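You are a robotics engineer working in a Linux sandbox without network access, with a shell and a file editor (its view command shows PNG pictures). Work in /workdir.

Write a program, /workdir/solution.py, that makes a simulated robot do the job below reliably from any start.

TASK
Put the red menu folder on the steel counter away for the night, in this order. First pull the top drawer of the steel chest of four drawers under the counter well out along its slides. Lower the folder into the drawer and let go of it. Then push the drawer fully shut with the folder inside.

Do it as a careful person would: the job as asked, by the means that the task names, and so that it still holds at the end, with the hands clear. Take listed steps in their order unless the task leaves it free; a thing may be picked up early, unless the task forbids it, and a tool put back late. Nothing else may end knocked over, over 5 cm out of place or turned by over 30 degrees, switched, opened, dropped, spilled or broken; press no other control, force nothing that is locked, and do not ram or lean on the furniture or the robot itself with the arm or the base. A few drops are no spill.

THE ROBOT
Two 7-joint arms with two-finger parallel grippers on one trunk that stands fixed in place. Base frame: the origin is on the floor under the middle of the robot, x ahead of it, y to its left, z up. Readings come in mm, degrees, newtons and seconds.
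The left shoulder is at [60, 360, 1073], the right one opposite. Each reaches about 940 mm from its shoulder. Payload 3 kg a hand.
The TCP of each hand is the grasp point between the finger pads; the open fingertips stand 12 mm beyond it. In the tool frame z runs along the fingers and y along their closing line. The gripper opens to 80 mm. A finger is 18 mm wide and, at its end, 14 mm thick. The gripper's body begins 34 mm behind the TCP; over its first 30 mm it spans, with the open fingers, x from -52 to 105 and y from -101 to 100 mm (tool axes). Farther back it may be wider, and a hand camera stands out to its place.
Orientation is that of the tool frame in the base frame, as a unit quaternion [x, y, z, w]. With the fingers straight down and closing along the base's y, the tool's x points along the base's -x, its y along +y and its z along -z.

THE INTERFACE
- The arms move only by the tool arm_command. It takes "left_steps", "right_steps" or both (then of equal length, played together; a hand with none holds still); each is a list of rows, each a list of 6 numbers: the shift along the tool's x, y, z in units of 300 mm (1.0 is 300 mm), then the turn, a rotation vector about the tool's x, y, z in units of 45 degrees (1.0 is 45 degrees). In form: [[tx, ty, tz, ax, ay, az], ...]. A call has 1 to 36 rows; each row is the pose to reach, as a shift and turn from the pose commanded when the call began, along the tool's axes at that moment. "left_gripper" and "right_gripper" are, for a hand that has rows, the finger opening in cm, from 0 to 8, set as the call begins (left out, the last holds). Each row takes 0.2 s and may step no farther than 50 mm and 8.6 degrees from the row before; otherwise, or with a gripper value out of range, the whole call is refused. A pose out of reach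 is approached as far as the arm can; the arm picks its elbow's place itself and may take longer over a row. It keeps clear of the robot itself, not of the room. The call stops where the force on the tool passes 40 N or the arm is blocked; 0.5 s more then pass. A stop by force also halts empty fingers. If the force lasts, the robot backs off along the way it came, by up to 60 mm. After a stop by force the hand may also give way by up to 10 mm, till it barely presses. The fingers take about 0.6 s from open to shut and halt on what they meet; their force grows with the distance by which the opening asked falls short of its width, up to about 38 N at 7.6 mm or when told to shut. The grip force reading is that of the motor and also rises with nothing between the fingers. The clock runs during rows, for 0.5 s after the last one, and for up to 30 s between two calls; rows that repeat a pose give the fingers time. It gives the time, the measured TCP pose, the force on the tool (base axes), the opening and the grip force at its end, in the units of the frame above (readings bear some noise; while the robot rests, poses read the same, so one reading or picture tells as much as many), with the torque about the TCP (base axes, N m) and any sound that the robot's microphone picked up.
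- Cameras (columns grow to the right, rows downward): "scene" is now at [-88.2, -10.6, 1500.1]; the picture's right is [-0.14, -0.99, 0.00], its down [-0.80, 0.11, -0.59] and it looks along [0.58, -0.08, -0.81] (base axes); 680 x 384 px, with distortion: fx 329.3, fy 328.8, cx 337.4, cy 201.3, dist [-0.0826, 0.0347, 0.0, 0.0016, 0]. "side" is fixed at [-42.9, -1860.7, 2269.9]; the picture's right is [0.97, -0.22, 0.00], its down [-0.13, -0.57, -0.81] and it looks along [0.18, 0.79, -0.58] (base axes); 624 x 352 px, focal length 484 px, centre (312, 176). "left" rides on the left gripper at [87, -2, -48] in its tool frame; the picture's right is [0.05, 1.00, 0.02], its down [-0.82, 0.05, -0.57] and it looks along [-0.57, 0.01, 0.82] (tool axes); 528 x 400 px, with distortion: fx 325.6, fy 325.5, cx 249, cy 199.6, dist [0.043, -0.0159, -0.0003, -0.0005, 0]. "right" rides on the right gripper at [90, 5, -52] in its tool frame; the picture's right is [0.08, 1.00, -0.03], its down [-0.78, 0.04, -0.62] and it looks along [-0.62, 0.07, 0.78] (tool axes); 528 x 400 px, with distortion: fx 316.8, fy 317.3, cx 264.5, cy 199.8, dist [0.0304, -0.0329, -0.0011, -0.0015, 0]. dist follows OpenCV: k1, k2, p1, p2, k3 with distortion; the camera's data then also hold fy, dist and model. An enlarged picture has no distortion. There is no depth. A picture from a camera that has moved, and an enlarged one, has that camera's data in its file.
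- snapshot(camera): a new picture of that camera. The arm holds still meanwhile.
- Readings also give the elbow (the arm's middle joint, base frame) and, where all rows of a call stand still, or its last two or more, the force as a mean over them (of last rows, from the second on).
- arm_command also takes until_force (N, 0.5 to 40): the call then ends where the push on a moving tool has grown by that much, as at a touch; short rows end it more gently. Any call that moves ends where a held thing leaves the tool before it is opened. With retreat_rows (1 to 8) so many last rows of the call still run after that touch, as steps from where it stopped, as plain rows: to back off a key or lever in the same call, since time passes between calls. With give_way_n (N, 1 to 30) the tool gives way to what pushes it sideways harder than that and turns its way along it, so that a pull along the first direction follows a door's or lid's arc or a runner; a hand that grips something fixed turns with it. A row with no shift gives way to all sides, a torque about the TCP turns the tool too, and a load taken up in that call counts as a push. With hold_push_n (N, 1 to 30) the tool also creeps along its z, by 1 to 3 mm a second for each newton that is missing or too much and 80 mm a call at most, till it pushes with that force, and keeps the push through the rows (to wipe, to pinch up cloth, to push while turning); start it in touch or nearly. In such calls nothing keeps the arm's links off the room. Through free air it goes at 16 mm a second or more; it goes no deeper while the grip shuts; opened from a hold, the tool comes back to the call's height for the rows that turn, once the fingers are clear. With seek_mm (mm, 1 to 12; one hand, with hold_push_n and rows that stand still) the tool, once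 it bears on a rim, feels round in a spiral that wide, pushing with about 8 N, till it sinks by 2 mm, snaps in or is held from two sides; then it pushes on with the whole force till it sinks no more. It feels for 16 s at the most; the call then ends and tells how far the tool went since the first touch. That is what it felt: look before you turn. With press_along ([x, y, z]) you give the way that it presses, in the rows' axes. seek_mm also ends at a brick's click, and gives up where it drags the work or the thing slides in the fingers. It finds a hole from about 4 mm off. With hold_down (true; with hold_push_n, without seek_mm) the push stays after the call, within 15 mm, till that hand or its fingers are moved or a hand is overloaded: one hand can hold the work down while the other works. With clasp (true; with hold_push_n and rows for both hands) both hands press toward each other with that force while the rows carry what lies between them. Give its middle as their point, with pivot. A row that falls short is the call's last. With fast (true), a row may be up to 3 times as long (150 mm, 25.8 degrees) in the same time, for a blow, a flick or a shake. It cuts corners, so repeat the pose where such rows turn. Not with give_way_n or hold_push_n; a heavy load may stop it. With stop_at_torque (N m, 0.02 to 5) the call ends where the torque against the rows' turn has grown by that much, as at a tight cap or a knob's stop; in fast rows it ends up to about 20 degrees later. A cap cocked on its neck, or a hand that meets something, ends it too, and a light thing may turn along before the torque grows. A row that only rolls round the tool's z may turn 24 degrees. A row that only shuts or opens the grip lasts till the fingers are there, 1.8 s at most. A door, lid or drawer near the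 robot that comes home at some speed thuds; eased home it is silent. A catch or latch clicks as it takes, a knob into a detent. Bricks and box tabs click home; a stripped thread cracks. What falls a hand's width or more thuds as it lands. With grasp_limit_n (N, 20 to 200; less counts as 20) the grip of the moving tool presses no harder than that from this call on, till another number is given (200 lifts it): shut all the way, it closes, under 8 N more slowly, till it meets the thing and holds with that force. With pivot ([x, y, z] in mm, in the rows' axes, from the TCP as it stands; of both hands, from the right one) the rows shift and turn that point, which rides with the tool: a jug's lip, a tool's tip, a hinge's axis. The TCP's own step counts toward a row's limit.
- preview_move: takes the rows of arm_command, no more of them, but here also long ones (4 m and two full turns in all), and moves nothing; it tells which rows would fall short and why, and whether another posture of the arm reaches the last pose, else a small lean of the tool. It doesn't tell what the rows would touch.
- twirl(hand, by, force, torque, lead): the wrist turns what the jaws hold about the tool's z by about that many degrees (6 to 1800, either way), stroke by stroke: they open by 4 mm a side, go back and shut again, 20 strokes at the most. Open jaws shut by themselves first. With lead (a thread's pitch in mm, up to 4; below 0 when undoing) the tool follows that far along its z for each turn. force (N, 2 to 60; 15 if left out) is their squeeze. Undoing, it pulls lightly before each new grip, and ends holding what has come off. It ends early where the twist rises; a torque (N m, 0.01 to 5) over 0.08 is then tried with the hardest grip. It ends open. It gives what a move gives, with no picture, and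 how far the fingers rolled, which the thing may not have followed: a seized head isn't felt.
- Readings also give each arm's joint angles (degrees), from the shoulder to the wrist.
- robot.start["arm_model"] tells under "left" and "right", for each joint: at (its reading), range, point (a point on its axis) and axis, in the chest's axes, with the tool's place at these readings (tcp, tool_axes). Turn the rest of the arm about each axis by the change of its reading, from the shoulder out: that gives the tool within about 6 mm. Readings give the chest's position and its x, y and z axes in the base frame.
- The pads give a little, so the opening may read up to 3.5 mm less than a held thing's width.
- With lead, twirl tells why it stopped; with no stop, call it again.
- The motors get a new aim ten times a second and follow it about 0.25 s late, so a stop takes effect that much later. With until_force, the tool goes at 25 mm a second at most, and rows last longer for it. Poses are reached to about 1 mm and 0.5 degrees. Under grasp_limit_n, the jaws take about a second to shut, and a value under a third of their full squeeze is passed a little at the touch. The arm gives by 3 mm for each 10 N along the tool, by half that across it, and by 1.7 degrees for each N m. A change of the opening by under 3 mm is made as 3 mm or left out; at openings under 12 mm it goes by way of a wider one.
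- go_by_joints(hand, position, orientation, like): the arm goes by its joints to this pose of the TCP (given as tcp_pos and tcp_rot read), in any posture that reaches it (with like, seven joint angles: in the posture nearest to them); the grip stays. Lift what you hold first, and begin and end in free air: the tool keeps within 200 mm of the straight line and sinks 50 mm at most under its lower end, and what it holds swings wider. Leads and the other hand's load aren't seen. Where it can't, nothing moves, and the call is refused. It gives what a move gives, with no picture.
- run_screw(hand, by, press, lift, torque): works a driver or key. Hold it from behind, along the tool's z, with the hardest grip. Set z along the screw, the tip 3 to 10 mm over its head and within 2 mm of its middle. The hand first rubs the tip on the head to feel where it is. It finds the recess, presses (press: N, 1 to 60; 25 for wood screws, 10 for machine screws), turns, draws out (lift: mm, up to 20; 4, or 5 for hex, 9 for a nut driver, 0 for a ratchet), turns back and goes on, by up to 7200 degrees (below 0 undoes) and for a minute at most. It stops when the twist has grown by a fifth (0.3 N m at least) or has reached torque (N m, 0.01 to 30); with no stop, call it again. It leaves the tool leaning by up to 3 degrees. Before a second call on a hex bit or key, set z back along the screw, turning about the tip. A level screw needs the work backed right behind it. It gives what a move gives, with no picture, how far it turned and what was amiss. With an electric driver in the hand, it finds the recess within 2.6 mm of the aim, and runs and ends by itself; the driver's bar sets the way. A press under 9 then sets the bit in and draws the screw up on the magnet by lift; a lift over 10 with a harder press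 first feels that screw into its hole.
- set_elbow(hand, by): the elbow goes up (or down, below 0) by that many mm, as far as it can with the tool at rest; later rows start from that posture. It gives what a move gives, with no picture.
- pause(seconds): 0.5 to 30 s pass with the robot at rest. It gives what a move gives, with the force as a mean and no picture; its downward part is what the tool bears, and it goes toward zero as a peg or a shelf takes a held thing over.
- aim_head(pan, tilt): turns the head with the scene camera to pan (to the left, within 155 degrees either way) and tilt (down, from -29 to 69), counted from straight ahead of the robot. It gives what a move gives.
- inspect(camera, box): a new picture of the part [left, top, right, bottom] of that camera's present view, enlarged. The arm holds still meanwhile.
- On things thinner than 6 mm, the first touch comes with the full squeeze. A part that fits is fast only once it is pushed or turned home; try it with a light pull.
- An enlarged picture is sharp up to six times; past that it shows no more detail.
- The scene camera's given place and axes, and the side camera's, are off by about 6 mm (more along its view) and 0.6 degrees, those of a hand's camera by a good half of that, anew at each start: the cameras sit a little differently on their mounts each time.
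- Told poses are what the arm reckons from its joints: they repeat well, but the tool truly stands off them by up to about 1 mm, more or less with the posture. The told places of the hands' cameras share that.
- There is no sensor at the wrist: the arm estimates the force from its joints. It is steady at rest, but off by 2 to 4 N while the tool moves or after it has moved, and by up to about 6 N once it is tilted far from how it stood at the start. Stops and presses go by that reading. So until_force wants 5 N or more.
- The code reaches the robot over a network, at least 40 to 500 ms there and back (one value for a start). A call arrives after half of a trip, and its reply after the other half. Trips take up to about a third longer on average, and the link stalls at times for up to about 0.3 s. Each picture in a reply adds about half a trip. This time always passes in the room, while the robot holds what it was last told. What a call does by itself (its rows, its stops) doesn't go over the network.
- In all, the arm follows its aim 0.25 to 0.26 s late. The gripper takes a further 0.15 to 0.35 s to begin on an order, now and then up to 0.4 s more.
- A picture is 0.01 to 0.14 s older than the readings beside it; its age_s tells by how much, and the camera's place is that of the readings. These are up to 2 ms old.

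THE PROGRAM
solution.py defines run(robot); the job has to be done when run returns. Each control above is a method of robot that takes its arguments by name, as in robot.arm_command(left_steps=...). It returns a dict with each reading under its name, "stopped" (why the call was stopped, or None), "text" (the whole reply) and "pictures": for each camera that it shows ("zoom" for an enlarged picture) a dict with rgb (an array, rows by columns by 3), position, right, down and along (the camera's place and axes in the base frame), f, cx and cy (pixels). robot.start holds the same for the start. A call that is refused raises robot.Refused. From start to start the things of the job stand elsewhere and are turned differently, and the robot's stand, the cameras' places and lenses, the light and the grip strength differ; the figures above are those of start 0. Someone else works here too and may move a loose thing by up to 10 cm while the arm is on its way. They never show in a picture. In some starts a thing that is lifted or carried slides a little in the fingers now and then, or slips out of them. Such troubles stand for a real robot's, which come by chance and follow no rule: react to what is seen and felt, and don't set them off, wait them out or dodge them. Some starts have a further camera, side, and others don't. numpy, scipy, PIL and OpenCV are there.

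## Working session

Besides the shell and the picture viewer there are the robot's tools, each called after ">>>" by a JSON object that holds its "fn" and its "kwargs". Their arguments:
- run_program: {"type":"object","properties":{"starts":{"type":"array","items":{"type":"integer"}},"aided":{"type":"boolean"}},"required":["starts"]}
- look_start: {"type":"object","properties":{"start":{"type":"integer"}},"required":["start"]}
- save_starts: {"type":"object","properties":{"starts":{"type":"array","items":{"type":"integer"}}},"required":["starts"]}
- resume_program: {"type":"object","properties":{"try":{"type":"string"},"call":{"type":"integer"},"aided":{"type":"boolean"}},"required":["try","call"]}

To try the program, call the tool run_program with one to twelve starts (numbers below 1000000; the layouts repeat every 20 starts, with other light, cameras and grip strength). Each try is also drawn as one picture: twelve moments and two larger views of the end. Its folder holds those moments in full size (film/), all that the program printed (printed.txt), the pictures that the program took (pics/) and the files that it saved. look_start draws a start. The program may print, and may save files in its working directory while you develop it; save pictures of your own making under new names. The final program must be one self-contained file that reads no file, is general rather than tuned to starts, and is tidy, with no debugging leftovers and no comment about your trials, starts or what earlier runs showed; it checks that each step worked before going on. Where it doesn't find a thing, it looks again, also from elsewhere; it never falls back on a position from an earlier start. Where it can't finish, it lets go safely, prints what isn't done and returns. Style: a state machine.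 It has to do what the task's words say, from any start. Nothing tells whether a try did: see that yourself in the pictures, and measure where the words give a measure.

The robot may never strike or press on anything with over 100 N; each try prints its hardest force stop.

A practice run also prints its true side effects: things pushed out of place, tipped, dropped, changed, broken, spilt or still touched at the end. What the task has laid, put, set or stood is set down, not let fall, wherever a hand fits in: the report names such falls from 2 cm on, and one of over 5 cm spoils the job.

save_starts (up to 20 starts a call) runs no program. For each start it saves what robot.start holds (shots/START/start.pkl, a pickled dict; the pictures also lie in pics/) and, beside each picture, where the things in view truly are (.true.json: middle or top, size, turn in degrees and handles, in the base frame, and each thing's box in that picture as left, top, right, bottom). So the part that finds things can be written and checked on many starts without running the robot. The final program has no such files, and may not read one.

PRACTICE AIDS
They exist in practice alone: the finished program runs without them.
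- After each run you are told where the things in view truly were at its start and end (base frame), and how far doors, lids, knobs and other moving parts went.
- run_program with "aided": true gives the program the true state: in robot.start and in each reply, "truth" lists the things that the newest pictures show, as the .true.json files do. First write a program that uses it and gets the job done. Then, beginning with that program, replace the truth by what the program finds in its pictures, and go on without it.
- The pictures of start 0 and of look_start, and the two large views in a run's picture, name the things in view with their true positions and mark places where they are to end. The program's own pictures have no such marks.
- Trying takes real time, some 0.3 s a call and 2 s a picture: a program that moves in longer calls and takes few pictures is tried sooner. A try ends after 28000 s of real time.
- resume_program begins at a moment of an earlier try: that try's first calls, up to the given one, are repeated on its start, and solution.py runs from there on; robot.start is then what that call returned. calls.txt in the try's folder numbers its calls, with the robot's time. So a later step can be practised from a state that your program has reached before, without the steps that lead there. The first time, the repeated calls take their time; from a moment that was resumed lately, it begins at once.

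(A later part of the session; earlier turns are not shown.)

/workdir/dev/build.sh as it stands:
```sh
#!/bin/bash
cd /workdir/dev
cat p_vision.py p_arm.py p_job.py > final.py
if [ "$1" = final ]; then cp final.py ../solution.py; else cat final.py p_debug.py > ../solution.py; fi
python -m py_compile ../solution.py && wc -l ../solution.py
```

>>> {"fn": "run_program", "kwargs": {"starts": [124,125,126,127,128,129,130,131,132,133,134,135], "aided": false}}

```text
start 124: the program ran to its end; ended at 174 s after 81 calls; force stops 0; side effects: none; picture: runs/049_start124/film.png
truly, at the start (base frame, mm): bar tool drawer middle [803.0, 2.0, 694.0], slid to 77.2 (shut 0.0, open 484.0); menu folder middle [791.0, -109.0, 861.0], turned 3.0 degrees; polishing brush middle [821.0, 133.0, 1024.0], turned to 0.0 degrees (shut 0.0, open 360.0); polisher's switch middle [696.0, 126.0, 893.0], turned to -0.0 degrees (shut 0.0, open 50.0); highball glass middle [777.0, -321.0, 923.0], turned -105.0 degrees; beer glass middle [743.0, -493.0, 926.0], turned 84.0 degrees; glasswasher power switch middle [715.0, -382.0, 758.0], turned to 50.0 degrees (shut 0.0, open 50.0); bottle opener middle [803.0, 187.0, 649.0], turned 100.0 degrees
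truly, at the end (base frame, mm): bar tool drawer middle [880.0, 7.0, 694.0], slid to 0.0 (shut 0.0, open 484.0); menu folder middle [1011.0, -37.0, 658.0], turned 3.0 degrees
truly, parts that move: bar tool drawer slides from 0 (shut) to 484 (open) mm: 77.2 at the start, -0 to 395.2 on the way, 0 at the end; polishing brush turns from 0 (shut) to 360 (open) degrees: 0 at the start, 0 to 0 on the way, 0 at the end; polisher's switch turns from 0 (shut) to 50 (open) degrees: -0 at the start, -0 to -0 on the way, -0 at the end; glasswasher power switch turns from 0 (shut) to 50 (open) degrees: 50 at the start, 50 to 50 on the way, 50 at the end; glasswasher programme dial turns from 0 (shut) to 90 (open) degrees: -0 at the start, -0 to -0 on the way, -0 at the end; coaster drawer slides from 0 (shut) to 484 (open) mm: 0 at the start, 0 to 0 on the way, 0 at the end; lid of the olive well turns from 0 (shut) to 95 (open) degrees: -0 at the start, -0 to -0 on the way, -0 at the end; lid of the cherry well turns from 0 (shut) to 95 (open) degrees: -0 at the start, -0 to -0 on the way, -0 at the end

start 125: the program ran to its end; ended at 162 s after 81 calls; force stops 0; side effects: none; picture: runs/049_start125/film.png
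truly, at the start (base frame, mm): bar tool drawer middle [857.0, -130.0, 700.0], slid to 54.3 (shut 0.0, open 484.0); menu folder middle [821.0, -223.0, 866.0], turned -4.0 degrees; highball glass middle [752.0, -516.0, 928.0], turned -148.0 degrees; glasswasher power switch middle [696.0, -497.0, 763.0], turned to 50.0 degrees (shut 0.0, open 50.0); beer glass middle [744.0, -662.0, 931.0], turned 75.0 degrees; glasswasher programme dial middle [694.0, -597.0, 756.0], turned to -0.0 degrees (shut 0.0, open 90.0); orange middle [718.0, -766.0, 890.0], turned 75.0 degrees
truly, at the end (base frame, mm): bar tool drawer middle [911.0, -134.0, 700.0], slid to 0.0 (shut 0.0, open 484.0); menu folder middle [1073.0, -188.0, 664.0], turned -5.0 degrees
truly, parts that move: bar tool drawer slides from 0 (shut) to 484 (open) mm: 54.3 at the start, -0 to 396.2 on the way, 0 at the end; glasswasher power switch turns from 0 (shut) to 50 (open) degrees: 50 at the start, 50 to 50 on the way, 50 at the end; glasswasher programme dial turns from 0 (shut) to 90 (open) degrees: -0 at the start, -0 to -0 on the way, -0 at the end; polisher's switch turns from 0 (shut) to 50 (open) degrees: -0 at the start, -0 to -0 on the way, -0 at the end; polishing brush turns from 0 (shut) to 360 (open) degrees: 0 at the start, 0 to 0 on the way, 0 at the end; coaster drawer slides from 0 (shut) to 484 (open) mm: 0 at the start, 0 to 0 on the way, 0 at the end; lid of the olive well turns from 0 (shut) to 95 (open) degrees: -0 at the start, -0 to -0 on the way, -0 at the end; lid of the cherry well turns from 0 (shut) to 95 (open) degrees: -0 at the start, -0 to -0 on the way, -0 at the end

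start 126: the program ran to its end; ended at 189 s after 81 calls; force stops 0; side effects: none; picture: runs/049_start126/film.png
truly, at the start (base frame, mm): bar tool drawer middle [856.0, -131.0, 714.0], slid to 29.8 (shut 0.0, open 484.0); menu folder middle [848.0, -261.0, 880.0], turned 177.0 degrees; polisher's switch middle [720.0, 11.0, 913.0], turned to -0.0 degrees (shut 0.0, open 50.0); highball glass middle [769.0, -511.0, 942.0], turned -172.0 degrees; polishing brush middle [845.0, 1.0, 1044.0], turned to 0.0 degrees (shut 0.0, open 360.0)
truly, at the end (base frame, mm): bar tool drawer middle [886.0, -133.0, 714.0], slid to 0.0 (shut 0.0, open 484.0); menu folder middle [1047.0, -187.0, 678.0], turned 175.0 degrees
truly, parts that move: bar tool drawer slides from 0 (shut) to 484 (open) mm: 29.8 at the start, 0 to 397.6 on the way, 0 at the end; polisher's switch turns from 0 (shut) to 50 (open) degrees: -0 at the start, -0 to -0 on the way, -0 at the end; polishing brush turns from 0 (shut) to 360 (open) degrees: 0 at the start, 0 to 0 on the way, 0 at the end; glasswasher power switch turns from 0 (shut) to 50 (open) degrees: 50 at the start, 50 to 50 on the way, 50 at the end; glasswasher programme dial turns from 0 (shut) to 90 (open) degrees: -0 at the start, -0 to -0 on the way, -0 at the end; coaster drawer slides from 0 (shut) to 484 (open) mm: 0 at the start, 0 to 0 on the way, 0 at the end; lid of the olive well turns from 0 (shut) to 95 (open) degrees: -0 at the start, -0 to -0 on the way, -0 at the end; lid of the cherry well turns from 0 (shut) to 95 (open) degrees: -0 at the start, -0 to -0 on the way, -0 at the end

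start 127: the program ran to its end; ended at 175 s after 79 calls; force stops 0; side effects: none; picture: runs/049_start127/film.png
truly, at the start (base frame, mm): bar tool drawer middle [840.0, 24.0, 711.0], slid to 96.5 (shut 0.0, open 484.0); menu folder middle [857.0, -83.0, 878.0], turned 4.0 degrees; bar tool drawer top [953.0, 26.0, 665.0], turned -89.0 degrees; highball glass middle [797.0, -340.0, 940.0], turned -115.0 degrees; polisher's switch middle [757.0, 152.0, 910.0], turned to -0.0 degrees (shut 0.0, open 50.0); polishing brush middle [882.0, 154.0, 1041.0], turned to 0.0 degrees (shut 0.0, open 360.0); glasswasher power switch middle [756.0, -356.0, 774.0], turned to 50.0 degrees (shut 0.0, open 50.0); beer glass middle [879.0, -484.0, 942.0], turned 113.0 degrees; glasswasher programme dial middle [763.0, -456.0, 767.0], turned to -0.0 degrees (shut 0.0, open 90.0); tumbler middle [945.0, -374.0, 920.0], turned 122.0 degrees
truly, at the end (base frame, mm): bar tool drawer middle [936.0, 25.0, 711.0], slid to -0.0 (shut 0.0, open 484.0); menu folder middle [1093.0, -25.0, 675.0], turned 1.0 degrees
truly, parts that move: bar tool drawer slides from 0 (shut) to 484 (open) mm: 96.5 at the start, -0 to 395.8 on the way, -0 at the end; polisher's switch turns from 0 (shut) to 50 (open) degrees: -0 at the start, -0 to -0 on the way, -0 at the end; polishing brush turns from 0 (shut) to 360 (open) degrees: 0 at the start, 0 to 0 on the way, 0 at the end; glasswasher power switch turns from 0 (shut) to 50 (open) degrees: 50 at the start, 50 to 50 on the way, 50 at the end; glasswasher programme dial turns from 0 (shut) to 90 (open) degrees: -0 at the start, -0 to -0 on the way, -0 at the end; coaster drawer slides from 0 (shut) to 484 (open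) mm: 0 at the start, 0 to 0 on the way, 0 at the end; lid of the olive well turns from 0 (shut) to 95 (open) degrees: -0 at the start, -0 to -0 on the way, -0 at the end; lid of the cherry well turns from 0 (shut) to 95 (open) degrees: -0 at the start, -0 to -0 on the way, -0 at the end

start 128: the program ran to its end; ended at 156 s after 81 calls; force stops 0; side effects: none; picture: runs/049_start128/film.png
truly, at the start (base frame, mm): bar tool drawer middle [890.0, 22.0, 699.0], slid to 0.0 (shut 0.0, open 484.0); menu folder middle [793.0, -77.0, 865.0], turned 1.0 degrees; highball glass middle [753.0, -333.0, 927.0], turned -168.0 degrees; polisher's switch middle [711.0, 149.0, 897.0], turned to -0.0 degrees (shut 0.0, open 50.0); polishing brush middle [836.0, 151.0, 1028.0], turned to 0.0 degrees (shut 0.0, open 360.0); glasswasher power switch middle [710.0, -359.0, 762.0], turned to 50.0 degrees (shut 0.0, open 50.0); tumbler middle [877.0, -339.0, 907.0], turned 128.0 degrees; beer glass middle [729.0, -524.0, 930.0], turned 96.0 degrees; glasswasher programme dial middle [717.0, -459.0, 755.0], turned to -0.0 degrees (shut 0.0, open 90.0)
truly, at the end (base frame, mm): bar tool drawer middle [890.0, 22.0, 699.0], slid to -0.0 (shut 0.0, open 484.0); menu folder middle [1053.0, -13.0, 662.0], turned 1.0 degrees
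truly, parts that move: bar tool drawer slides from 0 (shut) to 484 (open) mm: 0 at the start, 0 to 399.2 on the way, -0 at the end; polisher's switch turns from 0 (shut) to 50 (open) degrees: -0 at the start, -0 to -0 on the way, -0 at the end; polishing brush turns from 0 (shut) to 360 (open) degrees: 0 at the start, 0 to 0 on the way, 0 at the end; glasswasher power switch turns from 0 (shut) to 50 (open) degrees: 50 at the start, 50 to 50 on the way, 50 at the end; glasswasher programme dial turns from 0 (shut) to 90 (open) degrees: -0 at the start, -0 to -0 on the way, -0 at the end; coaster drawer slides from 0 (shut) to 484 (open) mm: 0 at the start, 0 to 0 on the way, 0 at the end; cloth drawer slides from 0 (shut) to 484 (open) mm: 0 at the start, 0 to 0 on the way, 0 at the end; lid of the olive well turns from 0 (shut) to 95 (open) degrees: -0 at the start, -0 to -0 on the way, -0 at the end

start 129: the program ran to its end; ended at 182 s after 81 calls; force stops 0; side effects: none; picture: runs/049_start129/film.png
truly, at the start (base frame, mm): bar tool drawer middle [758.0, -123.0, 702.0], slid to 61.3 (shut 0.0, open 484.0); menu folder middle [701.0, -254.0, 869.0], turned 152.0 degrees; highball glass middle [469.0, -293.0, 931.0], turned -130.0 degrees; tumbler middle [547.0, -430.0, 911.0], turned 95.0 degrees; polisher's switch middle [763.0, 51.0, 901.0], turned to -0.0 degrees (shut 0.0, open 50.0); beer glass middle [374.0, -427.0, 933.0], turned 65.0 degrees; polishing brush middle [854.0, -35.0, 1032.0], turned to 0.0 degrees (shut 0.0, open 360.0); glasswasher power switch middle [408.0, -313.0, 765.0], turned to 50.0 degrees (shut 0.0, open 50.0); lid of the cherry well middle [823.0, -498.0, 921.0], turned to -0.0 degrees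 (shut 0.0, open 95.0); glasswasher programme dial middle [344.0, -390.0, 758.0], turned to -0.0 degrees (shut 0.0, open 90.0); lid of the olive well middle [891.0, -425.0, 921.0], turned to -0.0 degrees (shut 0.0, open 95.0)
truly, at the end (base frame, mm): bar tool drawer middle [803.0, -165.0, 702.0], slid to 0.1 (shut 0.0, open 484.0); menu folder middle [877.0, -299.0, 666.0], turned 137.0 degrees; beer glass middle [374.0, -427.0, 933.0], turned 65.0 degrees; highball glass middle [469.0, -293.0, 931.0], turned -130.0 degrees; tumbler middle [547.0, -430.0, 911.0], turned 95.0 degrees; orange middle [271.0, -538.0, 893.0], turned 93.0 degrees; orange middle [348.0, -603.0, 893.0], turned 91.0 degrees; orange middle [406.0, -728.0, 893.0], turned -10.0 degrees
truly, parts that move: bar tool drawer slides from 0 (shut) to 484 (open) mm: 61.3 at the start, -0 to 358.8 on the way, 0.1 at the end; polisher's switch turns from 0 (shut) to 50 (open) degrees: -0 at the start, -0 to -0 on the way, -0 at the end; polishing brush turns from 0 (shut) to 360 (open) degrees: 0 at the start, 0 to 0 on the way, 0 at the end; glasswasher power switch turns from 0 (shut) to 50 (open) degrees: 50 at the start, 50 to 50 on the way, 50 at the end; lid of the cherry well turns from 0 (shut) to 95 (open) degrees: -0 at the start, -0 to -0 on the way, -0 at the end; glasswasher programme dial turns from 0 (shut) to 90 (open) degrees: -0 at the start, -0 to -0 on the way, -0 at the end; lid of the olive well turns from 0 (shut) to 95 (open) degrees: -0 at the start, -0 to -0 on the way, -0 at the end; coaster drawer slides from 0 (shut) to 484 (open) mm: 0 at the start, 0 to 0 on the way, 0 at the end

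start 130: the program ran to its end; ended at 162 s after 71 calls; force stops 0; side effects: none; picture: runs/049_start130/film.png
truly, at the start (base frame, mm): bar tool drawer middle [839.0, -158.0, 709.0], slid to 0.0 (shut 0.0, open 484.0); menu folder middle [721.0, -271.0, 876.0], turned -47.0 degrees; highball glass middle [515.0, -314.0, 938.0], turned 154.0 degrees; beer glass middle [471.0, -515.0, 940.0], turned 142.0 degrees; tumbler middle [603.0, -560.0, 918.0], turned 84.0 degrees; vinegar bottle middle [950.0, -406.0, 1216.0], turned 28.0 degrees; polisher's switch middle [794.0, 57.0, 908.0], turned to -0.0 degrees (shut 0.0, open 50.0); polishing brush middle [888.0, -27.0, 1039.0], turned to 0.0 degrees (shut 0.0, open 360.0); lid of the cherry well middle [865.0, -491.0, 928.0], turned to -0.0 degrees (shut 0.0, open 95.0); glasswasher power switch middle [447.0, -314.0, 772.0], turned to 50.0 degrees (shut 0.0, open 50.0); lid of the onion well middle [799.0, -565.0, 928.0], turned to -0.0 degrees (shut 0.0, open 95.0); lid of the olive well middle [932.0, -416.0, 928.0], turned to -0.0 degrees (shut 0.0, open 95.0); olive middle [917.0, -423.0, 880.0], turned 92.0 degrees; olive oil bottle middle [1031.0, -331.0, 1216.0], turned 28.0 degrees; lid of the caper berry well middle [732.0, -639.0, 928.0], turned to -0.0 degrees (shut 0.0, open 95.0); cherry middle [891.0, -504.0, 880.0], turned -60.0 degrees
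truly, at the end (base frame, mm): bar tool drawer middle [839.0, -158.0, 709.0], slid to 0.1 (shut 0.0, open 484.0); menu folder middle [721.0, -271.0, 876.0], turned -47.0 degrees; beer glass middle [471.0, -515.0, 940.0], turned 142.0 degrees; highball glass middle [515.0, -314.0, 938.0], turned 154.0 degrees; orange middle [370.0, -578.0, 900.0], turned 99.0 degrees; orange middle [270.0, -544.0, 900.0], turned 3.0 degrees; tumbler middle [603.0, -560.0, 918.0], turned 84.0 degrees
truly, parts that move: bar tool drawer slides from 0 (shut) to 484 (open) mm: 0 at the start, 0 to 3.9 on the way, 0.1 at the end; polisher's switch turns from 0 (shut) to 50 (open) degrees: -0 at the start, -0 to -0 on the way, -0 at the end; polishing brush turns from 0 (shut) to 360 (open) degrees: 0 at the start, 0 to 0 on the way, 0 at the end; lid of the cherry well turns from 0 (shut) to 95 (open) degrees: -0 at the start, -0 to -0 on the way, -0 at the end; glasswasher power switch turns from 0 (shut) to 50 (open) degrees: 50 at the start, 50 to 50 on the way, 50 at the end; lid of the onion well turns from 0 (shut) to 95 (open) degrees: -0 at the start, -0 to -0 on the way, -0 at the end; lid of the olive well turns from 0 (shut) to 95 (open) degrees: -0 at the start, -0 to -0 on the way, -0 at the end; lid of the caper berry well turns from 0 (shut) to 95 (open) degrees: -0 at the start, -0 to -0 on the way, -0 at the end
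Setback in open_drawer: the right hand fell short of its goal
Setback in open_drawer: the right hand fell short of its goal
Setback in open_drawer: the right hand fell short of its goal
Setback in open_drawer: the right hand fell short of its goal
Setback in open_drawer: the right hand fell short of its goal
Setback in open_drawer: the right hand fell short of its goal
Setback in open_drawer: the right hand fell short of its goal
Not done: the folder does not lie in the drawer.
Not done: the drawer is not shut with the folder inside.

start 131: the program ran to its end; ended at 180 s after 81 calls; force stops 0; side effects: none; picture: runs/049_start131/film.png
truly, at the start (base frame, mm): bar tool drawer middle [880.0, -30.0, 701.0], slid to 35.1 (shut 0.0, open 484.0); menu folder middle [828.0, -183.0, 868.0], turned -6.0 degrees; polisher's switch middle [740.0, 101.0, 900.0], turned to -0.0 degrees (shut 0.0, open 50.0); polishing brush middle [865.0, 100.0, 1031.0], turned to 0.0 degrees (shut 0.0, open 360.0); highball glass middle [792.0, -380.0, 930.0], turned -107.0 degrees
truly, at the end (base frame, mm): bar tool drawer middle [915.0, -31.0, 701.0], slid to -0.0 (shut 0.0, open 484.0); menu folder middle [1079.0, -75.0, 665.0], turned -1.0 degrees
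truly, parts that move: bar tool drawer slides from 0 (shut) to 484 (open) mm: 35.1 at the start, -0 to 400.4 on the way, -0 at the end; polisher's switch turns from 0 (shut) to 50 (open) degrees: -0 at the start, -0 to -0 on the way, -0 at the end; polishing brush turns from 0 (shut) to 360 (open) degrees: 0 at the start, 0 to 0 on the way, 0 at the end; glasswasher power switch turns from 0 (shut) to 50 (open) degrees: 50 at the start, 50 to 50 on the way, 50 at the end; glasswasher programme dial turns from 0 (shut) to 90 (open) degrees: -0 at the start, -0 to -0 on the way, -0 at the end; coaster drawer slides from 0 (shut) to 484 (open) mm: 0 at the start, 0 to 0 on the way, 0 at the end; lid of the olive well turns from 0 (shut) to 95 (open) degrees: -0 at the start, -0 to -0 on the way, -0 at the end; lid of the cherry well turns from 0 (shut) to 95 (open) degrees: -0 at the start, -0 to -0 on the way, -0 at the end

start 132: the program ran to its end; ended at 184 s after 81 calls; force stops 0; side effects: none; picture: runs/049_start132/film.png
truly, at the start (base frame, mm): bar tool drawer middle [834.0, 141.0, 699.0], slid to 56.1 (shut 0.0, open 484.0); menu folder middle [884.0, 22.0, 865.0], turned 6.0 degrees; highball glass middle [761.0, -237.0, 928.0], turned -83.0 degrees; polisher's switch middle [705.0, 263.0, 898.0], turned to -0.0 degrees (shut 0.0, open 50.0); polishing brush middle [830.0, 271.0, 1029.0], turned to 0.0 degrees (shut 0.0, open 360.0); tumbler middle [857.0, -258.0, 908.0], turned 129.0 degrees; beer glass middle [807.0, -405.0, 930.0], turned -171.0 degrees; glasswasher power switch middle [725.0, -244.0, 762.0], turned to 50.0 degrees (shut 0.0, open 50.0); glasswasher programme dial middle [736.0, -344.0, 755.0],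 turned to -0.0 degrees (shut 0.0, open 90.0)
truly, at the end (base frame, mm): bar tool drawer middle [889.0, 144.0, 699.0], slid to 0.0 (shut 0.0, open 484.0); menu folder middle [1061.0, 110.0, 663.0], turned 2.0 degrees
truly, parts that move: bar tool drawer slides from 0 (shut) to 484 (open) mm: 56.1 at the start, 0 to 397.7 on the way, 0 at the end; polisher's switch turns from 0 (shut) to 50 (open) degrees: -0 at the start, -0 to -0 on the way, -0 at the end; polishing brush turns from 0 (shut) to 360 (open) degrees: 0 at the start, 0 to 0 on the way, 0 at the end; glasswasher power switch turns from 0 (shut) to 50 (open) degrees: 50 at the start, 50 to 50 on the way, 50 at the end; glasswasher programme dial turns from 0 (shut) to 90 (open) degrees: -0 at the start, -0 to -0 on the way, -0 at the end; coaster drawer slides from 0 (shut) to 484 (open) mm: 0 at the start, 0 to 0 on the way, 0 at the end; lid of the olive well turns from 0 (shut) to 95 (open) degrees: -0 at the start, -0 to -0 on the way, -0 at the end; lid of the cherry well turns from 0 (shut) to 95 (open) degrees: -0 at the start, -0 to -0 on the way, -0 at the end

start 133: the program ran to its end; ended at 189 s after 81 calls; force stops 0; side effects: none; picture: runs/049_start133/film.png
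truly, at the start (base frame, mm): bar tool drawer middle [859.0, 28.0, 707.0], slid to 31.1 (shut 0.0, open 484.0); menu folder middle [875.0, -70.0, 874.0], turned 3.0 degrees; polisher's switch middle [707.0, 150.0, 906.0], turned to -0.0 degrees (shut 0.0, open 50.0); highball glass middle [773.0, -331.0, 936.0], turned -95.0 degrees; polishing brush middle [832.0, 157.0, 1037.0], turned to 0.0 degrees (shut 0.0, open 360.0); beer glass middle [824.0, -456.0, 938.0], turned 156.0 degrees; glasswasher power switch middle [722.0, -357.0, 770.0], turned to 50.0 degrees (shut 0.0, open 50.0)
truly, at the end (base frame, mm): bar tool drawer middle [890.0, 29.0, 707.0], slid to -0.0 (shut 0.0, open 484.0); menu folder middle [1053.0, -9.0, 671.0], turned 2.0 degrees
truly, parts that move: bar tool drawer slides from 0 (shut) to 484 (open) mm: 31.1 at the start, -0 to 394.7 on the way, -0 at the end; polisher's switch turns from 0 (shut) to 50 (open) degrees: -0 at the start, -0 to -0 on the way, -0 at the end; polishing brush turns from 0 (shut) to 360 (open) degrees: 0 at the start, 0 to 0 on the way, 0 at the end; glasswasher power switch turns from 0 (shut) to 50 (open) degrees: 50 at the start, 50 to 50 on the way, 50 at the end; glasswasher programme dial turns from 0 (shut) to 90 (open) degrees: -0 at the start, -0 to -0 on the way, -0 at the end; coaster drawer slides from 0 (shut) to 484 (open) mm: 0 at the start, 0 to 0 on the way, 0 at the end; lid of the olive well turns from 0 (shut) to 95 (open) degrees: -0 at the start, -0 to -0 on the way, -0 at the end; lid of the cherry well turns from 0 (shut) to 95 (open) degrees: -0 at the start, -0 to -0 on the way, -0 at the end

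start 134: the program ran to its end; ended at 158 s after 81 calls; force stops 1, the hardest at 40 N; side effects: none; picture: runs/049_start134/film.png
truly, at the start (base frame, mm): bar tool drawer middle [844.0, -200.0, 702.0], slid to 0.0 (shut 0.0, open 484.0); menu folder middle [717.0, -320.0, 868.0], turned -29.0 degrees; highball glass middle [506.0, -405.0, 930.0], turned -168.0 degrees; tumbler middle [567.0, -510.0, 911.0], turned 164.0 degrees; beer glass middle [327.0, -489.0, 933.0], turned 70.0 degrees; glasswasher programme dial middle [381.0, -416.0, 758.0], turned to -0.0 degrees (shut 0.0, open 90.0); polisher's switch middle [808.0, 17.0, 901.0], turned to -0.0 degrees (shut 0.0, open 50.0); polishing brush middle [898.0, -71.0, 1032.0], turned to 0.0 degrees (shut 0.0, open 360.0)
truly, at the end (base frame, mm): bar tool drawer middle [844.0, -200.0, 702.0], slid to -0.0 (shut 0.0, open 484.0); menu folder middle [934.0, -342.0, 666.0], turned -44.0 degrees; beer glass middle [327.0, -489.0, 933.0], turned 70.0 degrees; highball glass middle [506.0, -405.0, 930.0], turned -168.0 degrees; tumbler middle [567.0, -510.0, 911.0], turned 164.0 degrees; orange middle [261.0, -587.0, 893.0], turned 23.0 degrees; orange middle [385.0, -664.0, 893.0], turned 116.0 degrees
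truly, parts that move: bar tool drawer slides from 0 (shut) to 484 (open) mm: 0 at the start, 0 to 398.7 on the way, -0 at the end; glasswasher programme dial turns from 0 (shut) to 90 (open) degrees: -0 at the start, -0 to -0 on the way, -0 at the end; polisher's switch turns from 0 (shut) to 50 (open) degrees: -0 at the start, -0 to -0 on the way, -0 at the end; polishing brush turns from 0 (shut) to 360 (open) degrees: 0 at the start, 0 to 0 on the way, 0 at the end; coaster drawer slides from 0 (shut) to 484 (open) mm: 0 at the start, 0 to 0 on the way, 0 at the end; cloth drawer slides from 0 (shut) to 484 (open) mm: 0 at the start, 0 to 0 on the way, 0 at the end; lid of the olive well turns from 0 (shut) to 95 (open) degrees: -0 at the start, -0 to -0 on the way, -0 at the end; lid of the cherry well turns from 0 (shut) to 95 (open) degrees: -0 at the start, -0 to -0 on the way, -0 at the end

start 135: the program ran to its end; ended at 160 s after 81 calls; force stops 0; side effects: none; picture: runs/049_start135/film.png
truly, at the start (base frame, mm): bar tool drawer middle [992.0, -11.0, 701.0], slid to 0.0 (shut 0.0, open 484.0); menu folder middle [895.0, -156.0, 868.0], turned -19.0 degrees; polisher's switch middle [827.0, 134.0, 900.0], turned to -0.0 degrees (shut 0.0, open 50.0); polishing brush middle [952.0, 123.0, 1031.0], turned to 0.0 degrees (shut 0.0, open 360.0); highball glass middle [890.0, -327.0, 930.0], turned -143.0 degrees; beer glass middle [922.0, -458.0, 932.0], turned 167.0 degrees; glasswasher power switch middle [773.0, -371.0, 764.0], turned to 50.0 degrees (shut 0.0, open 50.0); glasswasher programme dial middle [769.0, -471.0, 757.0], turned to -0.0 degrees (shut 0.0, open 90.0)
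truly, at the end (base frame, mm): bar tool drawer middle [992.0, -11.0, 701.0], slid to -0.0 (shut 0.0, open 484.0); menu folder middle [1150.0, -70.0, 665.0], turned -5.0 degrees
truly, parts that move: bar tool drawer slides from 0 (shut) to 484 (open) mm: 0 at the start, 0 to 395.6 on the way, -0 at the end; polisher's switch turns from 0 (shut) to 50 (open) degrees: -0 at the start, -0 to -0 on the way, -0 at the end; polishing brush turns from 0 (shut) to 360 (open) degrees: 0 at the start, 0 to 0 on the way, 0 at the end; glasswasher power switch turns from 0 (shut) to 50 (open) degrees: 50 at the start, 50 to 50 on the way, 50 at the end; glasswasher programme dial turns from 0 (shut) to 90 (open) degrees: -0 at the start, -0 to -0 on the way, -0 at the end; coaster drawer slides from 0 (shut) to 484 (open) mm: 0 at the start, 0 to 0 on the way, 0 at the end; cloth drawer slides from 0 (shut) to 484 (open) mm: 0 at the start, 0 to 0 on the way, 0 at the end; lid of the olive well turns from 0 (shut) to 95 (open) degrees: -0 at the start, -0 to -0 on the way, -0 at the end
```

```bash
cd /workdir/dev && ./build.sh; cat p_debug.py; sed -n 1,26p ../runs/049_start130/calls.txt | tr '\n' ';'
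```

```text
997 ../solution.py


# ------------------------------------------------------------------ development only
np.set_printoptions(precision=1, suppress=True, linewidth=250)
_run = run
_logf = []
def log(*a):
    if not _logf: _logf.append(open('log.txt', 'w'))
    print(*a, file=_logf[0], flush=True)
class _Spy:
    def __init__(s, robot):
        s.r = robot; s.start = robot.start; s.Refused = robot.Refused; s.k = 0; s.true = None; s.th = {}; s.state = ''
        s.note(robot.start)
    def note(s, r):
        if 'truth' not in r: return
        th = {t['name']: t for t in r['truth'] if 'top' not in t}; s.now = th; s.th.update(th)
        if s.true is None and 'bar tool drawer' in th:
            dr = th['bar tool drawer']; h = np.array(dr['handles'][0]); n = np.array(dr['centre']) - h; n[2] = 0; n = unit(n)
            o = h + n * dr['now']; o[2] = h[2] + 132.6
            s.true = Frame(o, np.degrees(np.arctan2(n[1], n[0])))
    def held(s, r, h, fr):
        f = s.now.get('menu folder') if 'truth' in r else None; d = s.now.get('bar tool drawer') if 'truth' in r else None
        if not f or s.state not in ('take_folder', 'lower_folder', 'shorten_grip', 'lay_folder', 'release_folder', 'recover', 'rescue_folder'):
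            return 'D%.1f' % d['now'] if d and 'now' in d and 'drawer' in s.state else ''
        A = Rotation.from_quat(r[h + '_tcp_rot']).as_matrix(); c = (np.array(f['centre']) - r[h + '_tcp_pos']) @ A
        return '| in tool %s tilt %s foot %.0f D%s' % (c.round(), f['tilt'], f['foot_top_z'][0] - fr.origin[2], d and d.get('now'))
    def __getattr__(s, name):
        f = getattr(s.r, name)
        def call(**kw):
            r = f(**kw); s.k += 1; s.note(r); fr = s.true or (_job[0].frame if _job else None) or Frame([0, 0, 0], 0)
            if name == 'arm_command':
                h = 'left' if 'left_steps' in kw else 'right'
                A = fr.axes.T @ Rotation.from_quat(r[h + '_tcp_rot']).as_matrix()
                extra = {k: v for k, v in kw.items() if 'steps' not in k and k != 'press_along'}
                snd = [l for l in r['text'].split('\n') if 'sound' in l or 'hear' in l or 'microphone' in l]
                log('  %3d t%.0f %s %2d' % (s.k, r['time'], h[0].upper(), len(kw[h + '_steps'])), fr.local(r[h + '_tcp_pos']), 'pitch %.0f' % np.degrees(np.arcsin(np.clip(-A[2, 2], -1, 1))),
                      'F', np.array(r[h + '_wrist_force']) @ fr.axes, 'w', r[h + '_gripper_width'], 'g', r[h + '_finger_force'], 'q', np.array(r[h + '_joint angles']).round().astype(int), extra or '', (r['stopped'] or '')[11:85], snd or '', s.held(r, h, fr))
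            else:
                out = ''
                if 'truth' in r and s.true:
                    f_ = s.now.get('menu folder'); d = s.now.get('bar tool drawer')
                    if f_: out += ' folder %s yaw %.0f tilt %s size %s' % (fr.local(f_['centre']), (f_['yaw'] - fr.yaw + 45) % 90 - 45, f_['tilt'], f_['size'])
                    if d and 'now' in d: out += ' drawer %.1f' % d['now']
                    o_ = s.now.get('bottle opener')
                    if o_ and 'centre' in o_: out += ' opener %s %.0f' % (fr.local(o_['centre'])[:2].round(), (o_['yaw'] - fr.yaw + 90) % 180 - 90)
                log('  %3d %s' % (s.k, name), kw if name != 'go_by_joints' else '', out)
            return r
        return call
_job = []
def _wrap(name):
    f = getattr(Job, name)
    def g(self):
        if not _job: _job.append(self)
        log('STATE', name); self.robot.state = name
        try:
            return f(self)
        finally:
            t = self.robot.true
            if self.frame and name in ('look_around', 'measure_chest', 'open_drawer'):
                if t: log('  => frame err', t.local(self.frame.origin), 'yaw err %.2f' % (self.frame.yaw - t.yaw), 'opening', self.opening)
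                else: log('  => frame', self.frame.origin, 'yaw %.2f' % self.frame.yaw, 'opening', self.opening)
            if self.folder and name in ('find_folder', 'regrip_folder'):
                fo = self.folder; c = (t or self.frame).local(self.frame.at(fo.n, fo.u, 0))
                log('  => folder', c[:2], 'yaw %.1f size %.1f %.1f' % (fo.yaw, fo.depth, fo.breadth))
    g.__name__ = name
    setattr(Job, name, g)
for _n in [k for k in 'clear_view look_around measure_chest open_drawer take_stock find_folder slide_folder take_folder lower_folder shorten_grip lay_folder release_folder close_drawer check_drawer recover give_up search_drawer'.split() if hasattr(Job, k)]:
    _wrap(_n)
_ld = Job.look_down_on_handle
def _ld2(self):
    p, h = _ld(self); log('  => from above: own frame', self.frame.local(h), 'true frame', self.robot.true and self.robot.true.local(h)); return p, h
Job.look_down_on_handle = _ld2
_so = Job.seen_opening
def _so2(self, p):
    s = _so(self, p); log('  => seen opening %.0f believed %.0f' % (s, self.opening)); return s
Job.seen_opening = _so2
_lg = Job.seen_grip_depth
def _lg2(self):
    s = _lg(self); log('  => grip depth', s); return s
Job.seen_grip_depth = _lg2
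def run(robot):
    _run(_Spy(robot))
1 3.4 s arm_command;2 6.2 s arm_command;3 7.5 s aim_head;4 7.6 s snapshot;5 11.5 s go_by_joints;6 12.9 s arm_command;7 13.0 s snapshot;8 15.7 s arm_command;9 15.9 s snapshot;10 17.9 s arm_command;11 19.9 s arm_command;12 21.8 s arm_command;13 23.4 s arm_command;14 25.8 s arm_command;15 27.6 s arm_command;16 30.6 s arm_command;17 33.5 s go_by_joints;18 33.6 s snapshot;19 38.9 s arm_command;20 40.9 s arm_command;21 42.5 s arm_command;22 44.3 s arm_command;23 47.0 s arm_command;24 48.9 s arm_command;25 51.9 s arm_command;26 54.8 s go_by_joints;
```

>>> {"fn": "run_program", "kwargs": {"starts": [130,134], "aided": true}}

```text
start 130: the program ran to its end; ended at 156 s after 80 calls; force stops 0; side effects: none; picture: runs/050_start130/film.png
truly, at the start (base frame, mm): bar tool drawer middle [839.0, -158.0, 709.0], slid to 0.0 (shut 0.0, open 484.0); menu folder middle [721.0, -271.0, 876.0], turned -47.0 degrees; highball glass middle [515.0, -314.0, 938.0], turned 154.0 degrees; beer glass middle [471.0, -515.0, 940.0], turned 142.0 degrees; tumbler middle [603.0, -560.0, 918.0], turned 84.0 degrees; vinegar bottle middle [950.0, -406.0, 1216.0], turned 28.0 degrees; polisher's switch middle [794.0, 57.0, 908.0], turned to -0.0 degrees (shut 0.0, open 50.0); polishing brush middle [888.0, -27.0, 1039.0], turned to 0.0 degrees (shut 0.0, open 360.0); lid of the cherry well middle [865.0, -491.0, 928.0], turned to -0.0 degrees (shut 0.0, open 95.0); glasswasher power switch middle [447.0, -314.0, 772.0], turned to 50.0 degrees (shut 0.0, open 50.0); lid of the onion well middle [799.0, -565.0, 928.0], turned to -0.0 degrees (shut 0.0, open 95.0); lid of the olive well middle [932.0, -416.0, 928.0],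 turned to -0.0 degrees (shut 0.0, open 95.0); olive middle [917.0, -423.0, 880.0], turned 92.0 degrees; olive oil bottle middle [1031.0, -331.0, 1216.0], turned 28.0 degrees; lid of the caper berry well middle [732.0, -639.0, 928.0], turned to -0.0 degrees (shut 0.0, open 95.0); cherry middle [891.0, -504.0, 880.0], turned -60.0 degrees
truly, at the end (base frame, mm): bar tool drawer middle [839.0, -158.0, 709.0], slid to -0.0 (shut 0.0, open 484.0); menu folder middle [941.0, -298.0, 673.0], turned -41.0 degrees; beer glass middle [471.0, -515.0, 940.0], turned 142.0 degrees; highball glass middle [515.0, -314.0, 938.0], turned 154.0 degrees; orange middle [370.0, -578.0, 900.0], turned 99.0 degrees; orange middle [270.0, -544.0, 900.0], turned 3.0 degrees; tumbler middle [603.0, -560.0, 918.0], turned 84.0 degrees
truly, parts that move: bar tool drawer slides from 0 (shut) to 484 (open) mm: 0 at the start, 0 to 400.4 on the way, -0 at the end; polisher's switch turns from 0 (shut) to 50 (open) degrees: -0 at the start, -0 to -0 on the way, -0 at the end; polishing brush turns from 0 (shut) to 360 (open) degrees: 0 at the start, 0 to 0 on the way, 0 at the end; lid of the cherry well turns from 0 (shut) to 95 (open) degrees: -0 at the start, -0 to -0 on the way, -0 at the end; glasswasher power switch turns from 0 (shut) to 50 (open) degrees: 50 at the start, 50 to 50 on the way, 50 at the end; lid of the onion well turns from 0 (shut) to 95 (open) degrees: -0 at the start, -0 to -0 on the way, -0 at the end; lid of the olive well turns from 0 (shut) to 95 (open) degrees: -0 at the start, -0 to -0 on the way, -0 at the end; lid of the caper berry well turns from 0 (shut) to 95 (open) degrees: -0 at the start, -0 to -0 on the way, -0 at the end
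Setback in open_drawer: the right hand fell short of its goal
Setback in lay_folder: the folder has slipped out
Not done as asked: the folder slipped into the drawer before it was laid down.

start 134: the program ran to its end; ended at 159 s after 81 calls; force stops 0; side effects: none; picture: runs/050_start134/film.png
truly, at the start (base frame, mm): bar tool drawer middle [844.0, -200.0, 702.0], slid to 0.0 (shut 0.0, open 484.0); menu folder middle [717.0, -320.0, 868.0], turned -29.0 degrees; highball glass middle [506.0, -405.0, 930.0], turned -168.0 degrees; tumbler middle [567.0, -510.0, 911.0], turned 164.0 degrees; beer glass middle [327.0, -489.0, 933.0], turned 70.0 degrees; glasswasher programme dial middle [381.0, -416.0, 758.0], turned to -0.0 degrees (shut 0.0, open 90.0); polisher's switch middle [808.0, 17.0, 901.0], turned to -0.0 degrees (shut 0.0, open 50.0); polishing brush middle [898.0, -71.0, 1032.0], turned to 0.0 degrees (shut 0.0, open 360.0)
truly, at the end (base frame, mm): bar tool drawer middle [844.0, -200.0, 702.0], slid to -0.0 (shut 0.0, open 484.0); menu folder middle [903.0, -311.0, 666.0], turned -44.0 degrees; beer glass middle [327.0, -489.0, 933.0], turned 70.0 degrees; highball glass middle [506.0, -405.0, 930.0], turned -168.0 degrees; tumbler middle [567.0, -510.0, 911.0], turned 164.0 degrees; orange middle [261.0, -587.0, 893.0], turned 23.0 degrees; orange middle [385.0, -664.0, 893.0], turned 116.0 degrees
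truly, parts that move: bar tool drawer slides from 0 (shut) to 484 (open) mm: 0 at the start, 0 to 397.4 on the way, -0 at the end; glasswasher programme dial turns from 0 (shut) to 90 (open) degrees: -0 at the start, -0 to -0 on the way, -0 at the end; polisher's switch turns from 0 (shut) to 50 (open) degrees: -0 at the start, -0 to -0 on the way, -0 at the end; polishing brush turns from 0 (shut) to 360 (open) degrees: 0 at the start, 0 to 0 on the way, 0 at the end; coaster drawer slides from 0 (shut) to 484 (open) mm: 0 at the start, 0 to 0 on the way, 0 at the end; cloth drawer slides from 0 (shut) to 484 (open) mm: 0 at the start, 0 to 0 on the way, 0 at the end; lid of the olive well turns from 0 (shut) to 95 (open) degrees: -0 at the start, -0 to -0 on the way, -0 at the end; lid of the cherry well turns from 0 (shut) to 95 (open) degrees: -0 at the start, -0 to -0 on the way, -0 at the end
```

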